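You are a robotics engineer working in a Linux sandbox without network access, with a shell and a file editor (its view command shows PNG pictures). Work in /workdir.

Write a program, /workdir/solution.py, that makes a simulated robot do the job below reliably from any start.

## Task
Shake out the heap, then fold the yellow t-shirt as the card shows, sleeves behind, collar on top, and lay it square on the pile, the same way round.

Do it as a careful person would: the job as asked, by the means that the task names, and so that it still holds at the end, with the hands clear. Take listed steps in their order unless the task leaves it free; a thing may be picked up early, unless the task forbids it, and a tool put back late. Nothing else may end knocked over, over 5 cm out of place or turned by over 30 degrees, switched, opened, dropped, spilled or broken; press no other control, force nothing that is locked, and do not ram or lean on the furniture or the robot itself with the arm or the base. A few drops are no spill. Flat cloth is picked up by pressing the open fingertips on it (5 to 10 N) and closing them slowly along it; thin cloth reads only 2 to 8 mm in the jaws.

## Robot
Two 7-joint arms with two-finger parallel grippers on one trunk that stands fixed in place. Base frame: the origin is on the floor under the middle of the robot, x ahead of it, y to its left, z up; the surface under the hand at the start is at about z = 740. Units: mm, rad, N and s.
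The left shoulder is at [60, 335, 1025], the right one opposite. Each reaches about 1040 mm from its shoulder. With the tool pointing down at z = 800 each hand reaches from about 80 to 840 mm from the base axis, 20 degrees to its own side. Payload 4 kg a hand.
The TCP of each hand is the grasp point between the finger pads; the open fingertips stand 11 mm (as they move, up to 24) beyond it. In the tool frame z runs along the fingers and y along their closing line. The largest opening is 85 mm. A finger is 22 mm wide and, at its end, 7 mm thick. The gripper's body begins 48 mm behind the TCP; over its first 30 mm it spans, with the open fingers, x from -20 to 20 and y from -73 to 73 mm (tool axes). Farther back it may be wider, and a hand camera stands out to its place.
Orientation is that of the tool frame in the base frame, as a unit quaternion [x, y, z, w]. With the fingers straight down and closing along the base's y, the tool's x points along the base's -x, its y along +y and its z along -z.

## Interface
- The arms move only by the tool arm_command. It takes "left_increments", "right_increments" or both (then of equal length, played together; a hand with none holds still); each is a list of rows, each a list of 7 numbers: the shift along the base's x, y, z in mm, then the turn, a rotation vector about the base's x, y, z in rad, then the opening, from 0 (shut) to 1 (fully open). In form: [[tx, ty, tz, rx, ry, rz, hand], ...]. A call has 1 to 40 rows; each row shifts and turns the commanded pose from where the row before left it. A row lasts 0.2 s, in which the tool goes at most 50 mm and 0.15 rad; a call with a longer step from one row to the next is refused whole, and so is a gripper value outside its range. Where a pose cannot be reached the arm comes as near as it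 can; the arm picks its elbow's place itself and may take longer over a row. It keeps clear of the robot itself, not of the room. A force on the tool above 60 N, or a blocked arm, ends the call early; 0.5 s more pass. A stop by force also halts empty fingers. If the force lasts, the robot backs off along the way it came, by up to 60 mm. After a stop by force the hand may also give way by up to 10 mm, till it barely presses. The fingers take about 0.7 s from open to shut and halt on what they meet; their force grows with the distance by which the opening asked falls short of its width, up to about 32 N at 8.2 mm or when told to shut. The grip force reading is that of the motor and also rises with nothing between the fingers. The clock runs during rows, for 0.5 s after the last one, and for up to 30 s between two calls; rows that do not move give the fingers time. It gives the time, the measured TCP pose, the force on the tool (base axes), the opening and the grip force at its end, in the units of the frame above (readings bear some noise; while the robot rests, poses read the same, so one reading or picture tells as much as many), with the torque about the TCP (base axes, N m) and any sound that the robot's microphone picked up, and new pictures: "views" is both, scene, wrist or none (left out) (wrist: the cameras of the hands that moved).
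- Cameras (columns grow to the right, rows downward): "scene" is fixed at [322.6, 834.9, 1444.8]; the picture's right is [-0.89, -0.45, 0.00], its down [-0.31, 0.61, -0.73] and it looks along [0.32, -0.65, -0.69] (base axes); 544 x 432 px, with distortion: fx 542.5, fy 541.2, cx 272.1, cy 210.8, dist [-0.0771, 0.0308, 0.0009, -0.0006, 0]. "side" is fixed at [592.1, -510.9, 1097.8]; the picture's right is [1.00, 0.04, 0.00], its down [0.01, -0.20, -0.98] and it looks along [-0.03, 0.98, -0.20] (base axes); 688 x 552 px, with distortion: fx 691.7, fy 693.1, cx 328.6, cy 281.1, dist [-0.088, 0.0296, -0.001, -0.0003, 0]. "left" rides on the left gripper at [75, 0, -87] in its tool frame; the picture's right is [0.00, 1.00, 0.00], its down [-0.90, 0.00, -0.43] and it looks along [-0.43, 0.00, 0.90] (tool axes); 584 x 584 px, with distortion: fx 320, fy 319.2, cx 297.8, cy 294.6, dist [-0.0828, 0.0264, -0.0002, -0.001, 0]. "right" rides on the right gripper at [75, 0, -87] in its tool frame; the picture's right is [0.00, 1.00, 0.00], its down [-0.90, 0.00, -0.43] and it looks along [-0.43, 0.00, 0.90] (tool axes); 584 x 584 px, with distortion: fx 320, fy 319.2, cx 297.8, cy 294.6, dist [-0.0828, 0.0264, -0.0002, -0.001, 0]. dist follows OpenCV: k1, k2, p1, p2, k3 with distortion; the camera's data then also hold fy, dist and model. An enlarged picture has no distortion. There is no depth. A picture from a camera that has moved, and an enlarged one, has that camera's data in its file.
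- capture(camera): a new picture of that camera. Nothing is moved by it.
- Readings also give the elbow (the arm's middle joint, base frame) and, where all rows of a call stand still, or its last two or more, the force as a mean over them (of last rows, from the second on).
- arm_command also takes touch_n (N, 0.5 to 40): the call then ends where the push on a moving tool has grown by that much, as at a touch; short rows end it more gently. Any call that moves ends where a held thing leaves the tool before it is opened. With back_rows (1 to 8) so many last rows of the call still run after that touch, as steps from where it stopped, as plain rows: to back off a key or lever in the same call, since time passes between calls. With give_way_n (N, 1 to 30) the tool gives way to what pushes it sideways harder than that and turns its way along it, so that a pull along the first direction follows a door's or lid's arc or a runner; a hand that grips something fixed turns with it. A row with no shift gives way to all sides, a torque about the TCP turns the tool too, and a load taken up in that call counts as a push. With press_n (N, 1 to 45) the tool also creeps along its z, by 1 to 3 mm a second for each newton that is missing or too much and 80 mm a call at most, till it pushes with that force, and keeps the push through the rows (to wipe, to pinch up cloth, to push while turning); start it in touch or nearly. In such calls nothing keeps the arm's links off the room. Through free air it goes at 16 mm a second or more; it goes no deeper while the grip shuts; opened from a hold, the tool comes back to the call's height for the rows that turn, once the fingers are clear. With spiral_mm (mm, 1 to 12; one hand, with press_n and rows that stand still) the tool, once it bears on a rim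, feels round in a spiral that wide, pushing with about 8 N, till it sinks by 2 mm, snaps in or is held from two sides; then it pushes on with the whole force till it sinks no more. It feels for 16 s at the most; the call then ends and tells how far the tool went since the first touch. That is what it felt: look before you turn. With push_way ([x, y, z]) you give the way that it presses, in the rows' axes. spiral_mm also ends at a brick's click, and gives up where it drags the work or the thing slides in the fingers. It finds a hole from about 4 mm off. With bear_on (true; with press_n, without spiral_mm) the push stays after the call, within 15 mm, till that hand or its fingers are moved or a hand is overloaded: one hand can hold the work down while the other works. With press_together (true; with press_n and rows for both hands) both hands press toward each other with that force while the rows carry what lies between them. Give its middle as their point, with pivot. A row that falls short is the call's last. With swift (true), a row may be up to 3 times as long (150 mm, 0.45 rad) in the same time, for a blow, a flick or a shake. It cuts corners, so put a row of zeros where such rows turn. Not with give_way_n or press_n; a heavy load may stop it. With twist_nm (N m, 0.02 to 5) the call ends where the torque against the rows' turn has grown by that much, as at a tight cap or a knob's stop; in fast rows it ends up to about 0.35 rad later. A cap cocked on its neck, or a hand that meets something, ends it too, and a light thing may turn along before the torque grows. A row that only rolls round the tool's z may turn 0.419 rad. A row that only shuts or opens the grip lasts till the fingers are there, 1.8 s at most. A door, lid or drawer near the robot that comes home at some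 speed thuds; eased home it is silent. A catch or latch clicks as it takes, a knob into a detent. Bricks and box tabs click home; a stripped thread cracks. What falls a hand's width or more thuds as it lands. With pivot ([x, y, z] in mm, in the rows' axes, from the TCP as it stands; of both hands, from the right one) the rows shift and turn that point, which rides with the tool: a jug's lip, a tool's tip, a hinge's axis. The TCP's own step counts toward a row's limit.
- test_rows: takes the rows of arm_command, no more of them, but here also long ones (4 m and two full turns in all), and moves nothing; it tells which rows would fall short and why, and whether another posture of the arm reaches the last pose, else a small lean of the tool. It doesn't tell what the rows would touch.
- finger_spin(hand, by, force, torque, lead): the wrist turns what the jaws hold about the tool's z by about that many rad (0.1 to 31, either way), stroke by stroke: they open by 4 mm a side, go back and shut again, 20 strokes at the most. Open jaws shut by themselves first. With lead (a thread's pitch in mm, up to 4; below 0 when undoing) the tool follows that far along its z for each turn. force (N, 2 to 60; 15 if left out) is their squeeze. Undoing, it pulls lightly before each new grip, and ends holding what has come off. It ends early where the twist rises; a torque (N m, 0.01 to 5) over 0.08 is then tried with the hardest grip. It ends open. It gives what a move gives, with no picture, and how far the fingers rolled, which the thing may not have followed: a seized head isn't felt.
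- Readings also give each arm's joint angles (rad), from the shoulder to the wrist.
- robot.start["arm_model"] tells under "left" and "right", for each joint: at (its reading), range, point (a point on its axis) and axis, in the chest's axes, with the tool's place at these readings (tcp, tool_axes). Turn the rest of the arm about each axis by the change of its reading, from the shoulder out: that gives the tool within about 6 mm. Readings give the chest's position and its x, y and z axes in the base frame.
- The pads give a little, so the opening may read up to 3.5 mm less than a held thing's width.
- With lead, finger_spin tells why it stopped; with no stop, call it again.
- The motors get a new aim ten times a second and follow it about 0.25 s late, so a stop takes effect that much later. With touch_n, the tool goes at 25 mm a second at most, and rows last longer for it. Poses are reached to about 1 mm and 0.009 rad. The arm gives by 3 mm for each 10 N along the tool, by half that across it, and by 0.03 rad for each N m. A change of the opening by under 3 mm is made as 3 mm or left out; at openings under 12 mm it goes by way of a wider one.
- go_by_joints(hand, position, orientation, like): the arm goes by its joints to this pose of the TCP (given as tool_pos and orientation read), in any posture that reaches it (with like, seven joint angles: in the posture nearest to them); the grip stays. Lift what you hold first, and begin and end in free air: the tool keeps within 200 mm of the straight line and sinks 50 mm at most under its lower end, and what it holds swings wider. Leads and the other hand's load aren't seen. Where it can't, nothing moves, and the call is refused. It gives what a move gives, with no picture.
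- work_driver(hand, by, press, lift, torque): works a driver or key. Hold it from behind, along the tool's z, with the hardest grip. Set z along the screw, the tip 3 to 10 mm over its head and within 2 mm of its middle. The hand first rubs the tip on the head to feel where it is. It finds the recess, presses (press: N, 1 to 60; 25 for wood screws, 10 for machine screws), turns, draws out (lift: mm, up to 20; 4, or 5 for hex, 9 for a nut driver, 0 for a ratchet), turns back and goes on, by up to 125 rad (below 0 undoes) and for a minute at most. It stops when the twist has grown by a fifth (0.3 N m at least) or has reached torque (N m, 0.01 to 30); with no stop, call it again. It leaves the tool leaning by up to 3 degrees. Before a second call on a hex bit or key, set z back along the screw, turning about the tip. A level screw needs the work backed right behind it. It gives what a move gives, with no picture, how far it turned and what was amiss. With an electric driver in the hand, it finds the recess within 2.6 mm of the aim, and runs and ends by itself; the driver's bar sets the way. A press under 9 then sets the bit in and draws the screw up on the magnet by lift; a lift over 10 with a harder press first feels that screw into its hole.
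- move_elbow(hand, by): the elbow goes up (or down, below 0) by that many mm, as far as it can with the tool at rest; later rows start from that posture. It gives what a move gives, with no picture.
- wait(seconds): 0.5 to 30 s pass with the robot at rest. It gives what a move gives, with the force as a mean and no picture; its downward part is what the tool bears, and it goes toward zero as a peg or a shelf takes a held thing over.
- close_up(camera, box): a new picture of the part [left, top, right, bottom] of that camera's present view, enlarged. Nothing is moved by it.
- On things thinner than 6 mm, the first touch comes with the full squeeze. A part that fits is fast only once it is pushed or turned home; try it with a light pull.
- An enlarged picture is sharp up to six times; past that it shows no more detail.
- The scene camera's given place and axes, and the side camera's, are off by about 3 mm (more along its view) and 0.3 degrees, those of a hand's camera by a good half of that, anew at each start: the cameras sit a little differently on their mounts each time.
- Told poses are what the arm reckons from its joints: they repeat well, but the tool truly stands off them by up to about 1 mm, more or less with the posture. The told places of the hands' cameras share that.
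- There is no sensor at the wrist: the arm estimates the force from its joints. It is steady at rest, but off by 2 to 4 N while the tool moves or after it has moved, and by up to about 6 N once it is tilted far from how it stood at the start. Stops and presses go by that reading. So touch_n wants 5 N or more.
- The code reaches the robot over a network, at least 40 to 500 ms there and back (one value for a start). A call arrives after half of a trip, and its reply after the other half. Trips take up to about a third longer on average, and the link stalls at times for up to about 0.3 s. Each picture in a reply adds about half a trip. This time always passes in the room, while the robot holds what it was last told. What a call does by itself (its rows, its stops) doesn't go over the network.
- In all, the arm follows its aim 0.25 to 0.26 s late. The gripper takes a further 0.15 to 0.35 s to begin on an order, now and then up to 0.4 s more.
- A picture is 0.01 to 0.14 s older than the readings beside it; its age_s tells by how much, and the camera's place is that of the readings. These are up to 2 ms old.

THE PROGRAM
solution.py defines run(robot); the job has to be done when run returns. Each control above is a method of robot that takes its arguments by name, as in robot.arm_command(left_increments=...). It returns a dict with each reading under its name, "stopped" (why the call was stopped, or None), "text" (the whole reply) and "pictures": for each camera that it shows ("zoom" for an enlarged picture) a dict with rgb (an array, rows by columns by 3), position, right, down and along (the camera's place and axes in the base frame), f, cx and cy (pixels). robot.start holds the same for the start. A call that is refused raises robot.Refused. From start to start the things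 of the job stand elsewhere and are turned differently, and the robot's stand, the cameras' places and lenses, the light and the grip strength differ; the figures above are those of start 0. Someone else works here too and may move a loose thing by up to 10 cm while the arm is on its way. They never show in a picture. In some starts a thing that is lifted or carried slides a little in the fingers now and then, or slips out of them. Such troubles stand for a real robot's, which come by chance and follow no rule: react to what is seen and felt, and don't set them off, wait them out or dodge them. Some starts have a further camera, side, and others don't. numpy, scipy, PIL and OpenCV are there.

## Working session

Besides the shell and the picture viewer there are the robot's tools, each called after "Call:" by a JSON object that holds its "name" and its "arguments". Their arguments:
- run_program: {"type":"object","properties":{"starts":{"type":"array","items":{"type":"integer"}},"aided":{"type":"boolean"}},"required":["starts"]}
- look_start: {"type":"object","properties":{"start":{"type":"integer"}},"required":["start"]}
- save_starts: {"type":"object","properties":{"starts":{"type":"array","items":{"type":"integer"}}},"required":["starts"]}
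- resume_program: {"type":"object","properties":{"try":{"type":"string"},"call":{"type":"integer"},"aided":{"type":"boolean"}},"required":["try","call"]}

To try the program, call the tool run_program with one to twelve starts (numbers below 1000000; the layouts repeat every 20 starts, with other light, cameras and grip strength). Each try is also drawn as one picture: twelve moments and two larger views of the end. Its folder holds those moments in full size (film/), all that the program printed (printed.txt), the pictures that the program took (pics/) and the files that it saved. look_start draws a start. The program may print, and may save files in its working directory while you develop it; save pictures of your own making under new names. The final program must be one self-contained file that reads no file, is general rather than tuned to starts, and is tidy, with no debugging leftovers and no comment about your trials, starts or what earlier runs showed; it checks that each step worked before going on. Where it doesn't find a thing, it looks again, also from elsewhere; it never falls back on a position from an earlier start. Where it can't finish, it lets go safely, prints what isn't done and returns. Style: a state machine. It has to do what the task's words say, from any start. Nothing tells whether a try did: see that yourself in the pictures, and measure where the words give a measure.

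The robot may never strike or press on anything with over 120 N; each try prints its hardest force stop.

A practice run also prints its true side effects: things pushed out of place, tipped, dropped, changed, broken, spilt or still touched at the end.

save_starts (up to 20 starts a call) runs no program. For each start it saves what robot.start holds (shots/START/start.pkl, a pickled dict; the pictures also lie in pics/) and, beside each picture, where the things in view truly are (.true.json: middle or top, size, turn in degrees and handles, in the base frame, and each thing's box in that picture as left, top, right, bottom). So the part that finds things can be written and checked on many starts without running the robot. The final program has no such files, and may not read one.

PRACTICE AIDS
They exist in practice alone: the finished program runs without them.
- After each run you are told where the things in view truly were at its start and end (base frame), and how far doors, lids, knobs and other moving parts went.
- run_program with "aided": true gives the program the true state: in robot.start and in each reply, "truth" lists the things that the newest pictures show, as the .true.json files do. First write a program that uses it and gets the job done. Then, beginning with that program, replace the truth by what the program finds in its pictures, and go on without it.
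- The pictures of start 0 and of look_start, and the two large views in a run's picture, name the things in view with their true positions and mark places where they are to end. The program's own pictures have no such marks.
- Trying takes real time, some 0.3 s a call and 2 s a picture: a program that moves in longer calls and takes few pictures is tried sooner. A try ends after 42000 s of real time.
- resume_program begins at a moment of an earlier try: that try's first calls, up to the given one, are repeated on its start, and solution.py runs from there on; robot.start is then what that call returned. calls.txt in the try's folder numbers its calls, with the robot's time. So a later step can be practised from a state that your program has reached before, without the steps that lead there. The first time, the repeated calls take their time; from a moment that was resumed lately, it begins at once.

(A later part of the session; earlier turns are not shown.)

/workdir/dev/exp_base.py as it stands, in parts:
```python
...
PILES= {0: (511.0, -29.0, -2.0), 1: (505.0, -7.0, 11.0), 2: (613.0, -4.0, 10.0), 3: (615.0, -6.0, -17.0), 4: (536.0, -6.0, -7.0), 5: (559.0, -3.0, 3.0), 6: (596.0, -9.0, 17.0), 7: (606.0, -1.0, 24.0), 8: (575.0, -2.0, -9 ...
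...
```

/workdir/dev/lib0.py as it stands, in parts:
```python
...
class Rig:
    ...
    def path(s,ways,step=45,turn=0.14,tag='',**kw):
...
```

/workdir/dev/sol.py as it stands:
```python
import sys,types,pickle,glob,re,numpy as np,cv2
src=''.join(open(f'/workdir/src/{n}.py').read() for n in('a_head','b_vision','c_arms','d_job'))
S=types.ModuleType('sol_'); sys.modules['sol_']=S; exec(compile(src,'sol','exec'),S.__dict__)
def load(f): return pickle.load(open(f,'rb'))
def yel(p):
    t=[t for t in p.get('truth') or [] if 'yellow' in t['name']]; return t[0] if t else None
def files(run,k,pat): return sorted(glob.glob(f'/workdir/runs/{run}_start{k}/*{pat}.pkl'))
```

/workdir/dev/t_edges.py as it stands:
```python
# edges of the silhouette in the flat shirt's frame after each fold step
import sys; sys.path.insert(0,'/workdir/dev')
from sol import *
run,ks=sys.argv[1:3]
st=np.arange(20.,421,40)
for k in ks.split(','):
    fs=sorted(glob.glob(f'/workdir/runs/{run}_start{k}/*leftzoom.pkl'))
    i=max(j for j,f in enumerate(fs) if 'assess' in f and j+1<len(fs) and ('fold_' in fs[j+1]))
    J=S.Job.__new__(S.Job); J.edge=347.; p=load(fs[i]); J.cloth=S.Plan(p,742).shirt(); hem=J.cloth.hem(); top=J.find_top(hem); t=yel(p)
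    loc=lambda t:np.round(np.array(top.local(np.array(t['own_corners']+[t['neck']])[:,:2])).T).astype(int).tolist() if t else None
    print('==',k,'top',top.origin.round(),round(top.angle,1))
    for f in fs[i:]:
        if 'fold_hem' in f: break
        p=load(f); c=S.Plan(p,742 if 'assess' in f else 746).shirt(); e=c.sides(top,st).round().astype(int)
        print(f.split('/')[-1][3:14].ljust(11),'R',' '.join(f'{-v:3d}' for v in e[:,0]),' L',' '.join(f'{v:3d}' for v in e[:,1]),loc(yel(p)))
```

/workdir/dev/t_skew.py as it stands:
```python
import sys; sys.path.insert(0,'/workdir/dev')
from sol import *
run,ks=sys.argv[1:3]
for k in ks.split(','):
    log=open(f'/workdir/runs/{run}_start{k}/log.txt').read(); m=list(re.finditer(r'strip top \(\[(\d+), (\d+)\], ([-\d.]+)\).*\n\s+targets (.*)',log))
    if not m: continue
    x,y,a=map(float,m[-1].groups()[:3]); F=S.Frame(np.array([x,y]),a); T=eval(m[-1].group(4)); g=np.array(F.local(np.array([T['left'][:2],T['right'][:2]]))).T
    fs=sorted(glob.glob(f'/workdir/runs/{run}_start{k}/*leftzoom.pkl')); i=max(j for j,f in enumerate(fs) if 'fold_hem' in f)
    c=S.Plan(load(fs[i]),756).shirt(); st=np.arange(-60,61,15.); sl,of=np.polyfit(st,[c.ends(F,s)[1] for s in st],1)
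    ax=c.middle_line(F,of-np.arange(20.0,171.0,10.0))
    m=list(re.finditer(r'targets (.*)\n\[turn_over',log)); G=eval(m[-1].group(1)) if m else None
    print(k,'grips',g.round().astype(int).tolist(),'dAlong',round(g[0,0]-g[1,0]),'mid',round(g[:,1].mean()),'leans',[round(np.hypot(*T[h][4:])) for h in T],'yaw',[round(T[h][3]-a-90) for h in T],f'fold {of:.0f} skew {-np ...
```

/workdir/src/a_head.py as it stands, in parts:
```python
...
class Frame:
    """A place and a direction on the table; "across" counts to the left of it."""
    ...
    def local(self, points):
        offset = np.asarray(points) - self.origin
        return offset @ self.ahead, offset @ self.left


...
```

```bash
cd /workdir && python3 dev/t_edges.py 015 102,104,107,100,103,114,115,106,113,116,117 | cut -c1-175; python3 dev/t_skew.py 015 102,104,107,100,103,114,115,106,113,116,117; python3 dev/t_pack.py 015 102,104,107,100,103,114,115,106,113,116,117 out/a.png
```

```text
== 102 top [348. 389.] -10.7
assess_left R  95 179 235 235 209 162 162 162 160 162 159  L  74 172 240 228 208 163 162 161 160 162 162 [[433, 156], [431, -160], [115, -236], [101, 230], [21, -6]]
fold_sleeve R  89  97  98  97  96  88 100 118 143 158  72  L  68 170 235 223 200 159 158 158 158 159 159 [[434, 154], [387, -161], [107, 44], [100, 227], [20, -15]]
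fold_sleeve R  83  91  94  94  94  88  99 118 143 158  71  L  74  85  83  80  80  80  81  82 113 141  98 [[385, 141], [387, -161], [111, 28], [95, -63], [20, -8]]
fold_corner R  83  92  94  92  90  88  84  79  73  66  56  L  70  84  83  81  81  82  82  83 116 143 109 [[384, 143], [413, -8], [111, 28], [99, -63], [20, -10]]
fold_corner R  74  89  92  92  92  92  92  91  91  91  92  L  57  87  86  82  80  77  75  72  69  66  63 [[442, -3], [422, -45], [120, 30], [106, -61], [27, -6]]
== 104 top [276. 359.] 1.4
assess_left R   0 177 233 221 205 161 161 162 161 162 161  L   0 159 223 223 208 161 162 161 161 162 158 [[426, 163], [430, -156], [88, -222], [116, 227], [55, -4]]
fold_sleeve R   0 100 100  99  98  98 102 107 133 154 108  L   0 155 222 222 207 161 160 159 159 159 155 [[429, 161], [392, -155], [103, 30], [116, 227], [59, -3]]
fold_sleeve R   0 102 102 100 100  99 102 107 132 153 107  L   0  70  76  78  80  82  82  83 110 142 100 [[383, 144], [393, -154], [105, 23], [106, -52], [56, -3]]
fold_corner R   0 103 103 100  99  97  92  87  81  76  67  L   0  70  76  78  81  83  85  88 121 151 108 [[375, 154], [403, -19], [105, 23], [107, -52], [53, -4]]
fold_corner R   0 101 102 101 102 103 101 102 103 103 100  L   0  73  76  75  75  74  72  70  68  63  55 [[413, 7], [407, -52], [113, 26], [113, -50], [48, 2]]
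== 107 top [335. 536.] -16.4
assess_left R  96 188 247 230 203 161 162 161 161 162 160  L  84 177 223 226 210 162 162 161 160 163 157 [[419, 144], [420, -159], [89, -238], [112, 220], [11, -2]]
fold_sleeve R  89  99 101  99  98  97 101 123 142 154 102  L  78 172 219 223 205 159 158 158 158 160 154 [[419, 144], [386, -156], [90, 41], [112, 218], [11, -8]]
fold_sleeve R  86  95  98  98  97  97 101 123 142 155 102  L  80  82  81  79  80  80  80  90 117 135  94 [[380, 132], [386, -156], [93, 20], [107, -65], [10, -4]]
fold_corner R  86  96  98  96  94  91  87  83  78  72  66  L  78  80  81  80  81  81  81  97 125 143  98 [[375, 140], [409, -18], [94, 20], [110, -66], [12, -7]]
fold_corner R  74  91  96  96  96  96  96  96  96  97  98  L  60  85  84  80  77  75  72  68  61  52  44 [[420, -4], [411, -48], [106, 23], [117, -64], [22, 0]]
== 100 top [301. 379.] -5.6
assess_left R  85 191 249 234 210 164 163 162 161 162 160  L  77 177 237 228 209 163 164 163 161 160 158 [[429, 159], [428, -162], [98, -240], [108, 229], [25, -6]]
fold_sleeve R  92  97  97  96  97  96 103 111 132 157  93  L -51 175 233 224 204 160 160 159 159 158 156 [[430, 158], [390, -160], [106, 46], [108, 228], [26, -10]]
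fold_sleeve R  85  90  91  92  93  93 102 111 129 152  87  L  81  88  87  83  83  83  84  85 103 119  96 [[365, 129], [393, -156], [105, 21], [90, -65], [27, -2]]
fold_corner R  86  92  93  91  89  86  83  79  74  65  54  L  77  86  85  83  83  84  85  85 102 124 105 [[366, 132], [407, -10], [107, 20], [96, -67], [26, -6]]
look_leftzo R  85  92  92  90  88  86  83  79  73  65  54  L  78  86  86  84  84  85  86  86 107 135 108 [[370, 138], [407, -10], [107, 21], [96, -67], [26, -6]]
fold_corner R  81  89  91  91  90  89  90  90  90  87  83  L  70  86  86  84  82  82  80  78  75  71  66 [[413, 29], [408, -38], [119, 22], [105, -65], [26, -2]]
== 103 top [302. 470.] -10.0
assess_left R  70 189 224 199 162 162 163 163 162 162 160  L  85 187 227 218 207 163 163 162 161 163 164 [[431, 162], [421, -156], [86, -213], [89, 218], [25, 0]]
fold_sleeve R  45  89  91  92  93  94 102 127 148 158  83  L  81 183 225 217 206 163 163 161 159 160 160 [[433, 159], [382, -158], [99, 23], [89, 218], [28, 3]]
fold_sleeve R  64  92  94  94  95  95 102 127 148 159  79  L  82  91  90  89  90  89  89  92 107 135 121 [[396, 145], [382, -158], [105, -6], [79, -10], [29, 2]]
fold_corner R  70  95  95  93  91  89  85  82  78  72  63  L  80  90  89  90  90  90  91  94 112 143 126 [[393, 153], [412, -12], [107, -6], [82, -12], [27, -2]]
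fold_corner R  64  92  94  93  92  91  90  89  89  87  82  L  65  93  91  88  85  85  82  79  76  72  64 [[417, 16], [413, -37], [113, -5], [93, -10], [24, 2]]
== 114 top [326. 341.] -5.9
assess_left R 110 193 245 226 185 164 162 161 161 160 156  L  88 169 235 225 206 163 162 161 161 159 160 [[412, 163], [410, -150], [96, -240], [108, 222], [12, -1]]
fold_sleeve R  93  98  99  98  98  97  98 101 115 139 114  L  86 168 233 224 204 160 160 159 159 158 157 [[412, 163], [385, -145], [98, 46], [108, 221], [10, -7]]
fold_sleeve R  91  96  97  97  98  97  99 102 115 139 114  L  79  84  84  81  81  83  83  85  98 136 114 [[380, 137], [385, -145], [100, 30], [102, -58], [11, -4]]
fold_corner R  96  99  99  97  94  90  87  84  81  77  68  L  77  82  83  82  82  84  85  88 104 143 122 [[378, 144], [413, -16], [101, 29], [106, -59], [12, -7]]
fold_corner R  82  94  96  96  95  94  92  92  93  93  88  L  65  87  88  84  82  81  79  76  74  69  62 [[427, 6], [417, -44], [113, 34], [116, -55], [22, 0]]
== 115 top [311. 347.] -3.7
assess_left R 107 184 241 234 209 164 163 163 163 165 162  L  81 171 232 225 208 163 164 163 164 163 160 [[425, 160], [429, -158], [107, -232], [114, 223], [20, -5]]
fold_sleeve R  94  96  94  95  95  95  95  98 126 148 113  L  80 169 230 224 206 161 162 161 163 162 160 [[425, 160], [392, -152], [106, 48], [114, 222], [20, -7]]
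fold_sleeve R  97  98  96  96  96  96  95  98 124 145 112  L  70  76  76  75  74  73  85 111 136 152  82 [[374, 154], [393, -149], [104, 45], [112, -66], [20, -10]]
fold_corner R  93 102  98  95  92  90  86  82  79  72  65  L  66  74  75  76  77  78  96 127 157 153  97 [[362, 170], [413, -16], [105, 44], [118, -67], [21, -15]]
fold_corner R  82  98  96  96  95  97  98 100 102 103 102  L  57  77  77  76  76  76  76  76  74  68  58 [[421, -2], [418, -53], [117, 46], [125, -66], [26, -9]]
== 106 top [332. 432.] -12.8
assess_left R 116 202 251 231 204 161 161 160 159 157 158  L 115 191 189 183 163 162 160 159 158 158 159 [[414, 144], [429, -154], [99, -237], [74, 151], [1, -1]]
fold_sleeve R 101 102 101 100  98  97  99 102 103 108 112  L 106 185 184 178 160 158 157 156 156 156 155 [[412, 143], [425, -80], [104, 41], [72, 147], [2, -8]]
fold_sleeve R  91  93  94  94  94  96  98 100 101 104 107  L  88  88  86  84  85  85  84 104 128 145  95 [[377, 135], [423, -75], [105, 45], [67, -13], [-1, 2]]
fold_corner R  91  93  94  94  94  94  92  88  84  78  69  L  88  87  87  84  85  85  84 101 122 141  96 [[382, 130], [412, -45], [106, 45], [68, -13], [-1, 2]]
fold_corner R  88  92  93  96  96 100 101 101 100  97  92  L  92  92  89  86  83  81  79  76  71  63  52 [[411, -11], [409, -69], [109, 46], [76, -16], [0, 6]]
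== 113 top [306. 379.] -4.4
assess_left R  87 198 250 228 206 162 161 160 160 160 158  L 101 183 184 180 163 162 161 159 159 159 159 [[419, 146], [425, -148], [98, -236], [84, 150], [18, -4]]
fold_sleeve R 100 103 102 100  98  96  98 114 135 146  83  L -49 178 179 174 159 158 158 157 157 157 156 [[416, 145], [387, -143], [99, 37], [81, 146], [20, -10]]
fold_sleeve R  90  94  94  94  93  93  97 121 136 145  69  L  82  91  87  85  86  85  86 109 130 145  86 [[374, 137], [387, -141], [99, 44], [66, -10], [22, 1]]
fold_corner R  96  98  95  93  90  86  81  76  72  66  61  L  80  89  86  85  86  87  88 111 131 147 103 [[375, 139], [414, -11], [100, 43], [70, -12], [20, -4]]
fold_corner R  94  95  95  93  92  90  88  87  88  87  88  L  80  92  89  86  85  84  84  80  76  69  63 [[419, -8], [413, -39], [105, 44], [76, -12], [21, -1]]
== 116 top [318. 403.] -10.2
assess_left R  96 202 249 226 199 161 161 159 156 153 151  L 110 190 230 231 207 164 160 158 156 155 155 [[429, 157], [425, -137], [99, -233], [113, 223], [9, 7]]
fold_sleeve R  98 100 100  99  96  94  97 100 103 106 108  L 105 184 224 223 199 157 155 153 153 152 155 [[424, 156], [419, -86], [102, 41], [108, 218], [10, -2]]
fold_sleeve R  91  94  95  96  93  93  96  99 101 104 104  L  80  83  81  80  81  82  83  84  85  86  86 [[419, 62], [420, -83], [102, 29], [93, -74], [10, 5]]
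fold_corner R  91  95  96  95  95  94  96  96  94  85  70  L  80  84  82  81  82  82  83  83  82  81  79 [[423, 55], [411, -51], [103, 30], [95, -71], [10, 5]]
== 117 top [304. 389.] -7.5
assess_left R -65 197 253 232 205 163 162 161 161 161 161  L 104 192 227 224 201 163 162 162 161 161 161 [[417, 150], [430, -152], [98, -236], [105, 207], [23, -3]]
fold_sleeve R   0 102 101 100  97  94 105 126 149 161  35  L   0 188 223 216 156 157 157 157 156 157 153 [[413, 146], [381, -155], [95, 40], [101, 200], [27, -9]]
fold_sleeve R -49 101 100  98  96  94 103 125 146 158   4  L  76  82  81  80  80  82  85  89  89  89  87 [[403, 53], [382, -151], [96, 34], [84, -64], [27, -7]]
fold_corner R -49 100 100  99  97  95  92  90  86  81  72  L  76  82  81  80  81  83  84  87  89  87  85 [[404, 51], [398, -16], [97, 34], [84, -64], [27, -7]]
102 grips [[441, 56], [434, -54]] dAlong 7 mid 1 leans [16, 54] yaw [0, 0] fold 209 skew 0.2 axis -2.2 off -2
104 grips [[443, 47], [429, -63]] dAlong 14 mid -8 leans [16, 52] yaw [0, -9] fold 212 skew -3.2 axis 5.9 off -2
107 grips [[435, 47], [431, -63]] dAlong 4 mid -8 leans [0, 54] yaw [0, 0] fold 215 skew -3.3 axis -1.6 off -3
100 grips [[437, 52], [427, -58]] dAlong 10 mid -3 leans [16, 50] yaw [0, -3] fold 214 skew -1.4 axis -1.7 off -1
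103 grips [[442, 54], [434, -56]] dAlong 8 mid -1 leans [8, 56] yaw [0, -3] fold 215 skew 1.1 axis -3.0 off -5
114 grips [[444, 54], [439, -56]] dAlong 5 mid -1 leans [2, 48] yaw [0, -6] fold 223 skew 0.1 axis -2.0 off 1
115 grips [[439, 42], [431, -68]] dAlong 8 mid -13 leans [16, 50] yaw [0, -6] fold 215 skew -0.7 axis 0.5 off 1
106 grips [[423, 55], [416, -55]] dAlong 7 mid 0 leans [8, 42] yaw [0, 0] fold 223 skew 1.1 axis -1.4 off 0
113 grips [[426, 50], [417, -61]] dAlong 10 mid -6 leans [16, 48] yaw [0, -6] fold 218 skew 0.5 axis -2.2 off 0
116 grips [[429, 66], [414, -44]] dAlong 15 mid 11 leans [12, 50] yaw [0, 0] fold 227 skew -0.9 axis -0.5 off 2
117 grips [[414, 63], [402, -47]] dAlong 12 mid 8 leans [16, 48] yaw [0, 0] fold 224 skew 0.3 axis 0.5 off 4
```

View /workdir/out/a.png

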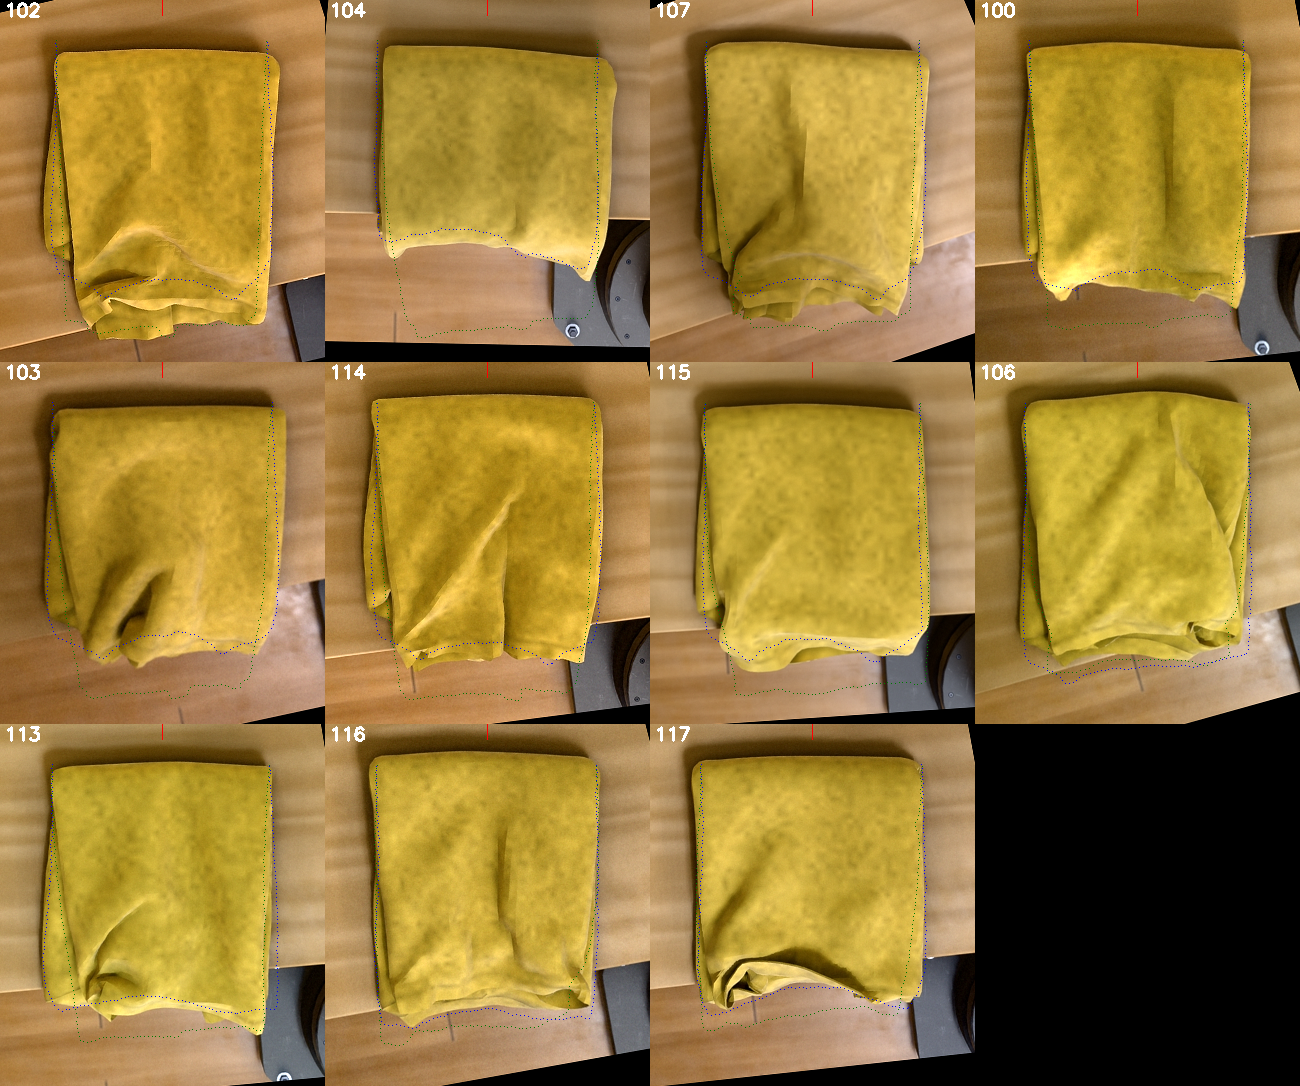

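```bash
cd /workdir && cat > dev/t_len.py <<'E'
import sys; sys.path.insert(0,'/workdir/dev')
from sol import *
exec(re.search(r'PILES=.*',open('/workdir/dev/exp_base.py').read()).group(0))
R=[]
for run,H in(('014',218),('015',213)):
  for d in sorted(glob.glob(f'/workdir/runs/{run}_start*')):
    k=int(d.split('start')[1]); log=open(d+'/log.txt').read(); m=list(re.finditer(r'strip top \(\[(\d+), (\d+)\], ([-\d.]+)\).*\n\s+targets (.*)',log))
    if not m: continue
    x,y,a=map(float,m[-1].groups()[:3]); F=S.Frame(np.array([x,y]),a); T=eval(m[-1].group(4)); g=np.array(F.local(np.array([T['left'][:2],T['right'][:2]]))).T
    pk=re.search(r'packet \(\[(\d+), (\d+)\], ([-\d.]+), (\d+), (\d+)',log); fold=F.local(np.array([float(pk[1]),float(pk[2])]))[0]+float(pk[4])/2
    x,y,a=PILES[k%20]; P=S.Frame(np.array([x,y]),a); L=lambda q:np.round(np.array(P.local(np.array(q)[...,:2])).T).astype(int)
    pr=re.findall(r'On the pile: (.*)',open(d+'/printed.txt').read()); ts=re.findall(r'truth \d+_inspect_rightzoom (.*)',log)
    for j,t in enumerate(ts[::2][:2]):
        t=eval(t); c=np.array(sorted(L(t['corners']).tolist())); near=c[:2,0].mean(); n=L(t['neck']); own=L(t['own_corners']); e=g[:,0].mean()+13
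        if j==0: R.append((e-H,H,n[0]-near,own[:2,0].mean()-near,fold-H))
        print(k,'AB'[k%20 not in(0,2,3,4,7,8,12,14,15)],f'edge {e:.0f} half {e-H:.0f} fold {fold:.0f} | near {near:.0f} neck-near {n[0]-near:.0f} hem-near {(own[:2,0]-near).round()} neck y {n[1]} top {t["top_z"]}',c.tolist(),pr[j][:34] if j<len(pr) else '')
R=np.array(R); A=np.c_[R[:,0]-222,R[:,1]-215,R[:,0]*0+1]
for c in(2,3):
    w=np.linalg.lstsq(A,R[:,c],rcond=None)[0]; print(w,np.std(A@w-R[:,c]))
E
python3 dev/t_len.py
```

```text
80 A edge 430 half 212 fold 229 | near -106 neck-near 199 hem-near [177. 171.] neck y 10 top 838.0 [[-107, -74], [-105, 75], [86, 91], [103, -63]] 168 x 224, at -2, 4, turn 2; neck 
81 B edge 421 half 203 fold 227 | near -100 neck-near 198 hem-near [166. 178.] neck y -4 top 836.0 [[-100, -90], [-99, 89], [90, 83], [91, -91]] 191 x 222, at -0, 1, turn -2; neck
82 A edge 438 half 220 fold 229 | near -100 neck-near 200 hem-near [176. 150.] neck y 11 top 840.0 [[-105, -78], [-95, 88], [103, 80], [113, -54]] 172 x 229, at 1, 6, turn 1; neck 0
84 A edge 441 half 223 fold 225 | near -105 neck-near 203 hem-near [193. 168.] neck y 16 top 837.0 [[-109, -83], [-101, 93], [88, 93], [102, -52]] 182 x 230, at -5, 10, turn 4; neck
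84 A edge 441 half 223 fold 225 | near -108 neck-near 200 hem-near [194. 170.] neck y 16 top 835.0 [[-116, -81], [-101, 93], [83, 95], [98, -50]] 180 x 228, at -9, 9, turn 4; neck 
85 B edge 426 half 208 fold 225 | near -111 neck-near 208 hem-near [168. 176.] neck y 0 top 831.0 [[-111, -80], [-111, 79], [84, 89], [92, -87]] 176 x 232, at -5, -1, turn 1; neck
87 A edge 432 half 214 fold 223 | near -98 neck-near 200 hem-near [192. 150.] neck y 28 top 840.0 [[-101, -73], [-96, 75], [84, 104], [114, -47]] 182 x 230, at 6, 9, turn 1; neck 0
87 A edge 432 half 214 fold 223 | near -106 neck-near 200 hem-near [198. 154.] neck y 27 top 840.0 [[-107, 73], [-106, -80], [71, 103], [103, -50]] 180 x 227, at -5, 3, turn 7; neck 
88 A edge 445 half 227 fold 224 | near -110 neck-near 192 hem-near [194. 192.] neck y 5 top 832.0 [[-112, 80], [-109, -82], [72, 84], [84, -83]] 189 x 218, at -8, 3, turn -1; neck
89 B edge 434 half 216 fold 226 | near -102 neck-near 212 hem-near [158. 154.] neck y 5 top 840.0 [[-107, -87], [-98, 96], [97, 90], [100, -83]] 197 x 231, at 4, -0, turn -0; neck
91 B edge 436 half 218 fold 231 | near -100 neck-near 202 hem-near [178. 168.] neck y 1 top 834.0 [[-103, -80], [-96, 87], [96, 81], [106, -77]] 174 x 230, at 4, -1, turn -1; neck
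92 A edge 453 half 235 fold 229 | near -108 neck-near 197 hem-near [192. 184.] neck y -4 top 837.0 [[-112, -86], [-104, 76], [80, 80], [92, -73]] 172 x 219, at -11, 8, turn 4; neck
92 A edge 453 half 235 fold 229 | near -106 neck-near 194 hem-near [190. 180.] neck y -5 top 836.0 [[-115, -85], [-96, 79], [80, 80], [92, -73]] 175 x 219, at -11, 7, turn 3; neck
98 B edge 434 half 216 fold 222 | near -100 neck-near 214 hem-near [180. 164.] neck y -11 top 834.0 [[-109, -91], [-91, 92], [96, 85], [110, -90]] 188 x 234, at 5, -4, turn -2; neck
99 B edge 431 half 213 fold 217 | near -100 neck-near 207 hem-near [166. 172.] neck y -7 top 841.0 [[-101, -93], [-99, 92], [96, 81], [98, -85]] 188 x 236, at 1, -1, turn -1; neck
100 A edge 445 half 232 fold 215 | near -112 neck-near 188 hem-near [210. 206.] neck y 15 top 833.0 [[-113, 80], [-112, -93], [88, 65], [91, -76]] 179 x 221, at -8, -2, turn 2; neck
102 A edge 450 half 237 fold 211 | near -117 neck-near 180 hem-near [208. 211.] neck y 18 top 835.0 [[-122, 78], [-112, -93], [81, 87], [86, -92]] 190 x 222, at -14, 1, turn 1; neck
102 A edge 450 half 237 fold 211 | near -96 neck-near 176 hem-near [138. 206.] neck y -29 top 846.0 [[-109, -93], [-82, 76], [89, 83], [103, -115]] 217 x 226, at 7, 5, turn -6; neck 
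103 A edge 451 half 238 fold 218 | near -110 neck-near 192 hem-near [198. 196.] neck y 0 top 836.0 [[-113, -92], [-106, 86], [79, -105], [85, 73]] 193 x 220, at -10, -5, turn -2; ne
103 A edge 451 half 238 fold 218 | near -108 neck-near 190 hem-near [206. 202.] neck y -12 top 838.0 [[-113, -93], [-102, 89], [84, -112], [97, 76]] 202 x 216, at -8, -5, turn -4; nec
104 A edge 449 half 236 fold 214 | near -107 neck-near 195 hem-near [189. 187.] neck y 29 top 838.0 [[-112, 75], [-102, -85], [92, 86], [98, -70]] 191 x 224, at -3, -0, turn 5; neck
104 A edge 449 half 236 fold 214 | near -105 neck-near 193 hem-near [191. 208.] neck y 35 top 834.0 [[-110, 87], [-100, -84], [95, 88], [97, -96]] 203 x 223, at -3, -0, turn 5; neck
106 B edge 433 half 220 fold 227 | near -102 neck-near 214 hem-near [176. 162.] neck y 6 top 838.0 [[-102, -82], [-101, 87], [106, 86], [109, -72]] 183 x 240, at 3, 1, turn 1; neck 0
107 A edge 446 half 233 fold 217 | near -111 neck-near 193 hem-near [199. 201.] neck y -1 top 833.0 [[-113, -85], [-109, 87], [89, -80], [91, 65]] 180 x 219, at -11, -7, turn -2; ne
113 B edge 435 half 222 fold 221 | near -106 neck-near 208 hem-near [176. 184.] neck y -6 top 837.0 [[-109, -84], [-104, 84], [87, -91], [102, 81]] 180 x 232, at -2, -4, turn -3; nec
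113 B edge 435 half 222 fold 221 | near -108 neck-near 204 hem-near [176. 200.] neck y 11 top 834.0 [[-113, 82], [-104, -86], [89, 101], [92, -86]] 188 x 228, at -3, 0, turn 3; neck 
114 A edge 454 half 241 fold 224 | near -102 neck-near 194 hem-near [206. 186.] neck y -5 top 831.0 [[-108, -88], [-95, 83], [81, -103], [101, 70]] 196 x 219, at -2, -7, turn -3; nec
115 A edge 448 half 235 fold 218 | near -108 neck-near 181 hem-near [202. 166.] neck y 7 top 838.0 [[-109, -86], [-107, 85], [71, -70], [89, 61]] 177 x 221, at -12, -1, turn 2; nec
116 B edge 435 half 222 fold 229 | near -107 neck-near 223 hem-near [166. 165.] neck y 6 top 840.0 [[-110, 78], [-104, -91], [103, -84], [111, 77]] 180 x 243, at 2, -3, turn 2; neck 
116 B edge 435 half 222 fold 229 | near -103 neck-near 218 hem-near [183. 165.] neck y 13 top 837.0 [[-106, -84], [-100, 87], [99, 100], [107, -77]] 185 x 241, at 3, 4, turn 3; neck 0
117 B edge 421 half 208 fold 225 | near -108 neck-near 221 hem-near [157. 174.] neck y 1 top 836.0 [[-111, 74], [-105, -91], [98, 89], [108, -89]] 183 x 240, at 3, -6, turn 2; neck 
[ -0.82724579  -1.25877962 202.51231793] 7.933405141894338
[  1.00544272  -0.2746507  179.52122577] 8.848139395103779
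```

```bash
cd /workdir; ls; wc -l src/*.py; cat src/a_head.py
```

```text
dev
out
pics
runs
shots
solution.py
src
src_009
src_011
src_012
src_013
src_014
start0
   79 src/a_head.py
  189 src/b_vision.py
  243 src/c_arms.py
  573 src/d_job.py
 1084 total
"""Shake out a heaped t-shirt, fold it as the card shows and lay it on the pile.

Lengths are in mm and angles in degrees, in the robot's base frame.
"""
import contextlib
import enum
import itertools
import math
from dataclasses import dataclass
from functools import partial

import cv2
import numpy as np
from scipy import ndimage
from scipy.spatial.transform import Rotation

HANDS = ("left", "right")
UP = np.array([0.0, 0.0, 1.0])
TABLE = 740.0

# The shirt lying flat, and the folded size and tolerance that the card gives.
SHIRT_LENGTH, SHIRT_WIDTH = 440.0, 320.0
SLEEVE_TIP = (90.0, 245.0)          # below the top, and out from the middle
FOLDED_LENGTH, FOLDED_WIDTH = 220.0, 180.0
TOLERANCE = 17.0


# ---------------------------------------------------------------- geometry

def unit(angle):
    return np.array([math.cos(math.radians(angle)), math.sin(math.radians(angle))])


def heading(vector):
    return math.degrees(math.atan2(vector[1], vector[0]))


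def wrap(angle, period=360.0):
    return (angle + period / 2) % period - period / 2


def norm(vector):
    return float(np.linalg.norm(vector))


@dataclass
class Frame:
    """A place and a direction on the table; "across" counts to the left of it."""
    origin: np.ndarray
    angle: float

    @property
    def ahead(self):
        return unit(self.angle)

    @property
    def left(self):
        return unit(self.angle + 90)

    def at(self, along, across=0.0):
        return self.origin + self.ahead * along + self.left * across

    def local(self, points):
        offset = np.asarray(points) - self.origin
        return offset @ self.ahead, offset @ self.left


@dataclass
class Box(Frame):
    """A rectangle about its middle, with its length along the direction."""
    length: float
    width: float

    def distance(self, points):
        along, across = self.local(points)
        return np.hypot(np.maximum(abs(along) - self.length / 2, 0),
                        np.maximum(abs(across) - self.width / 2, 0))
```

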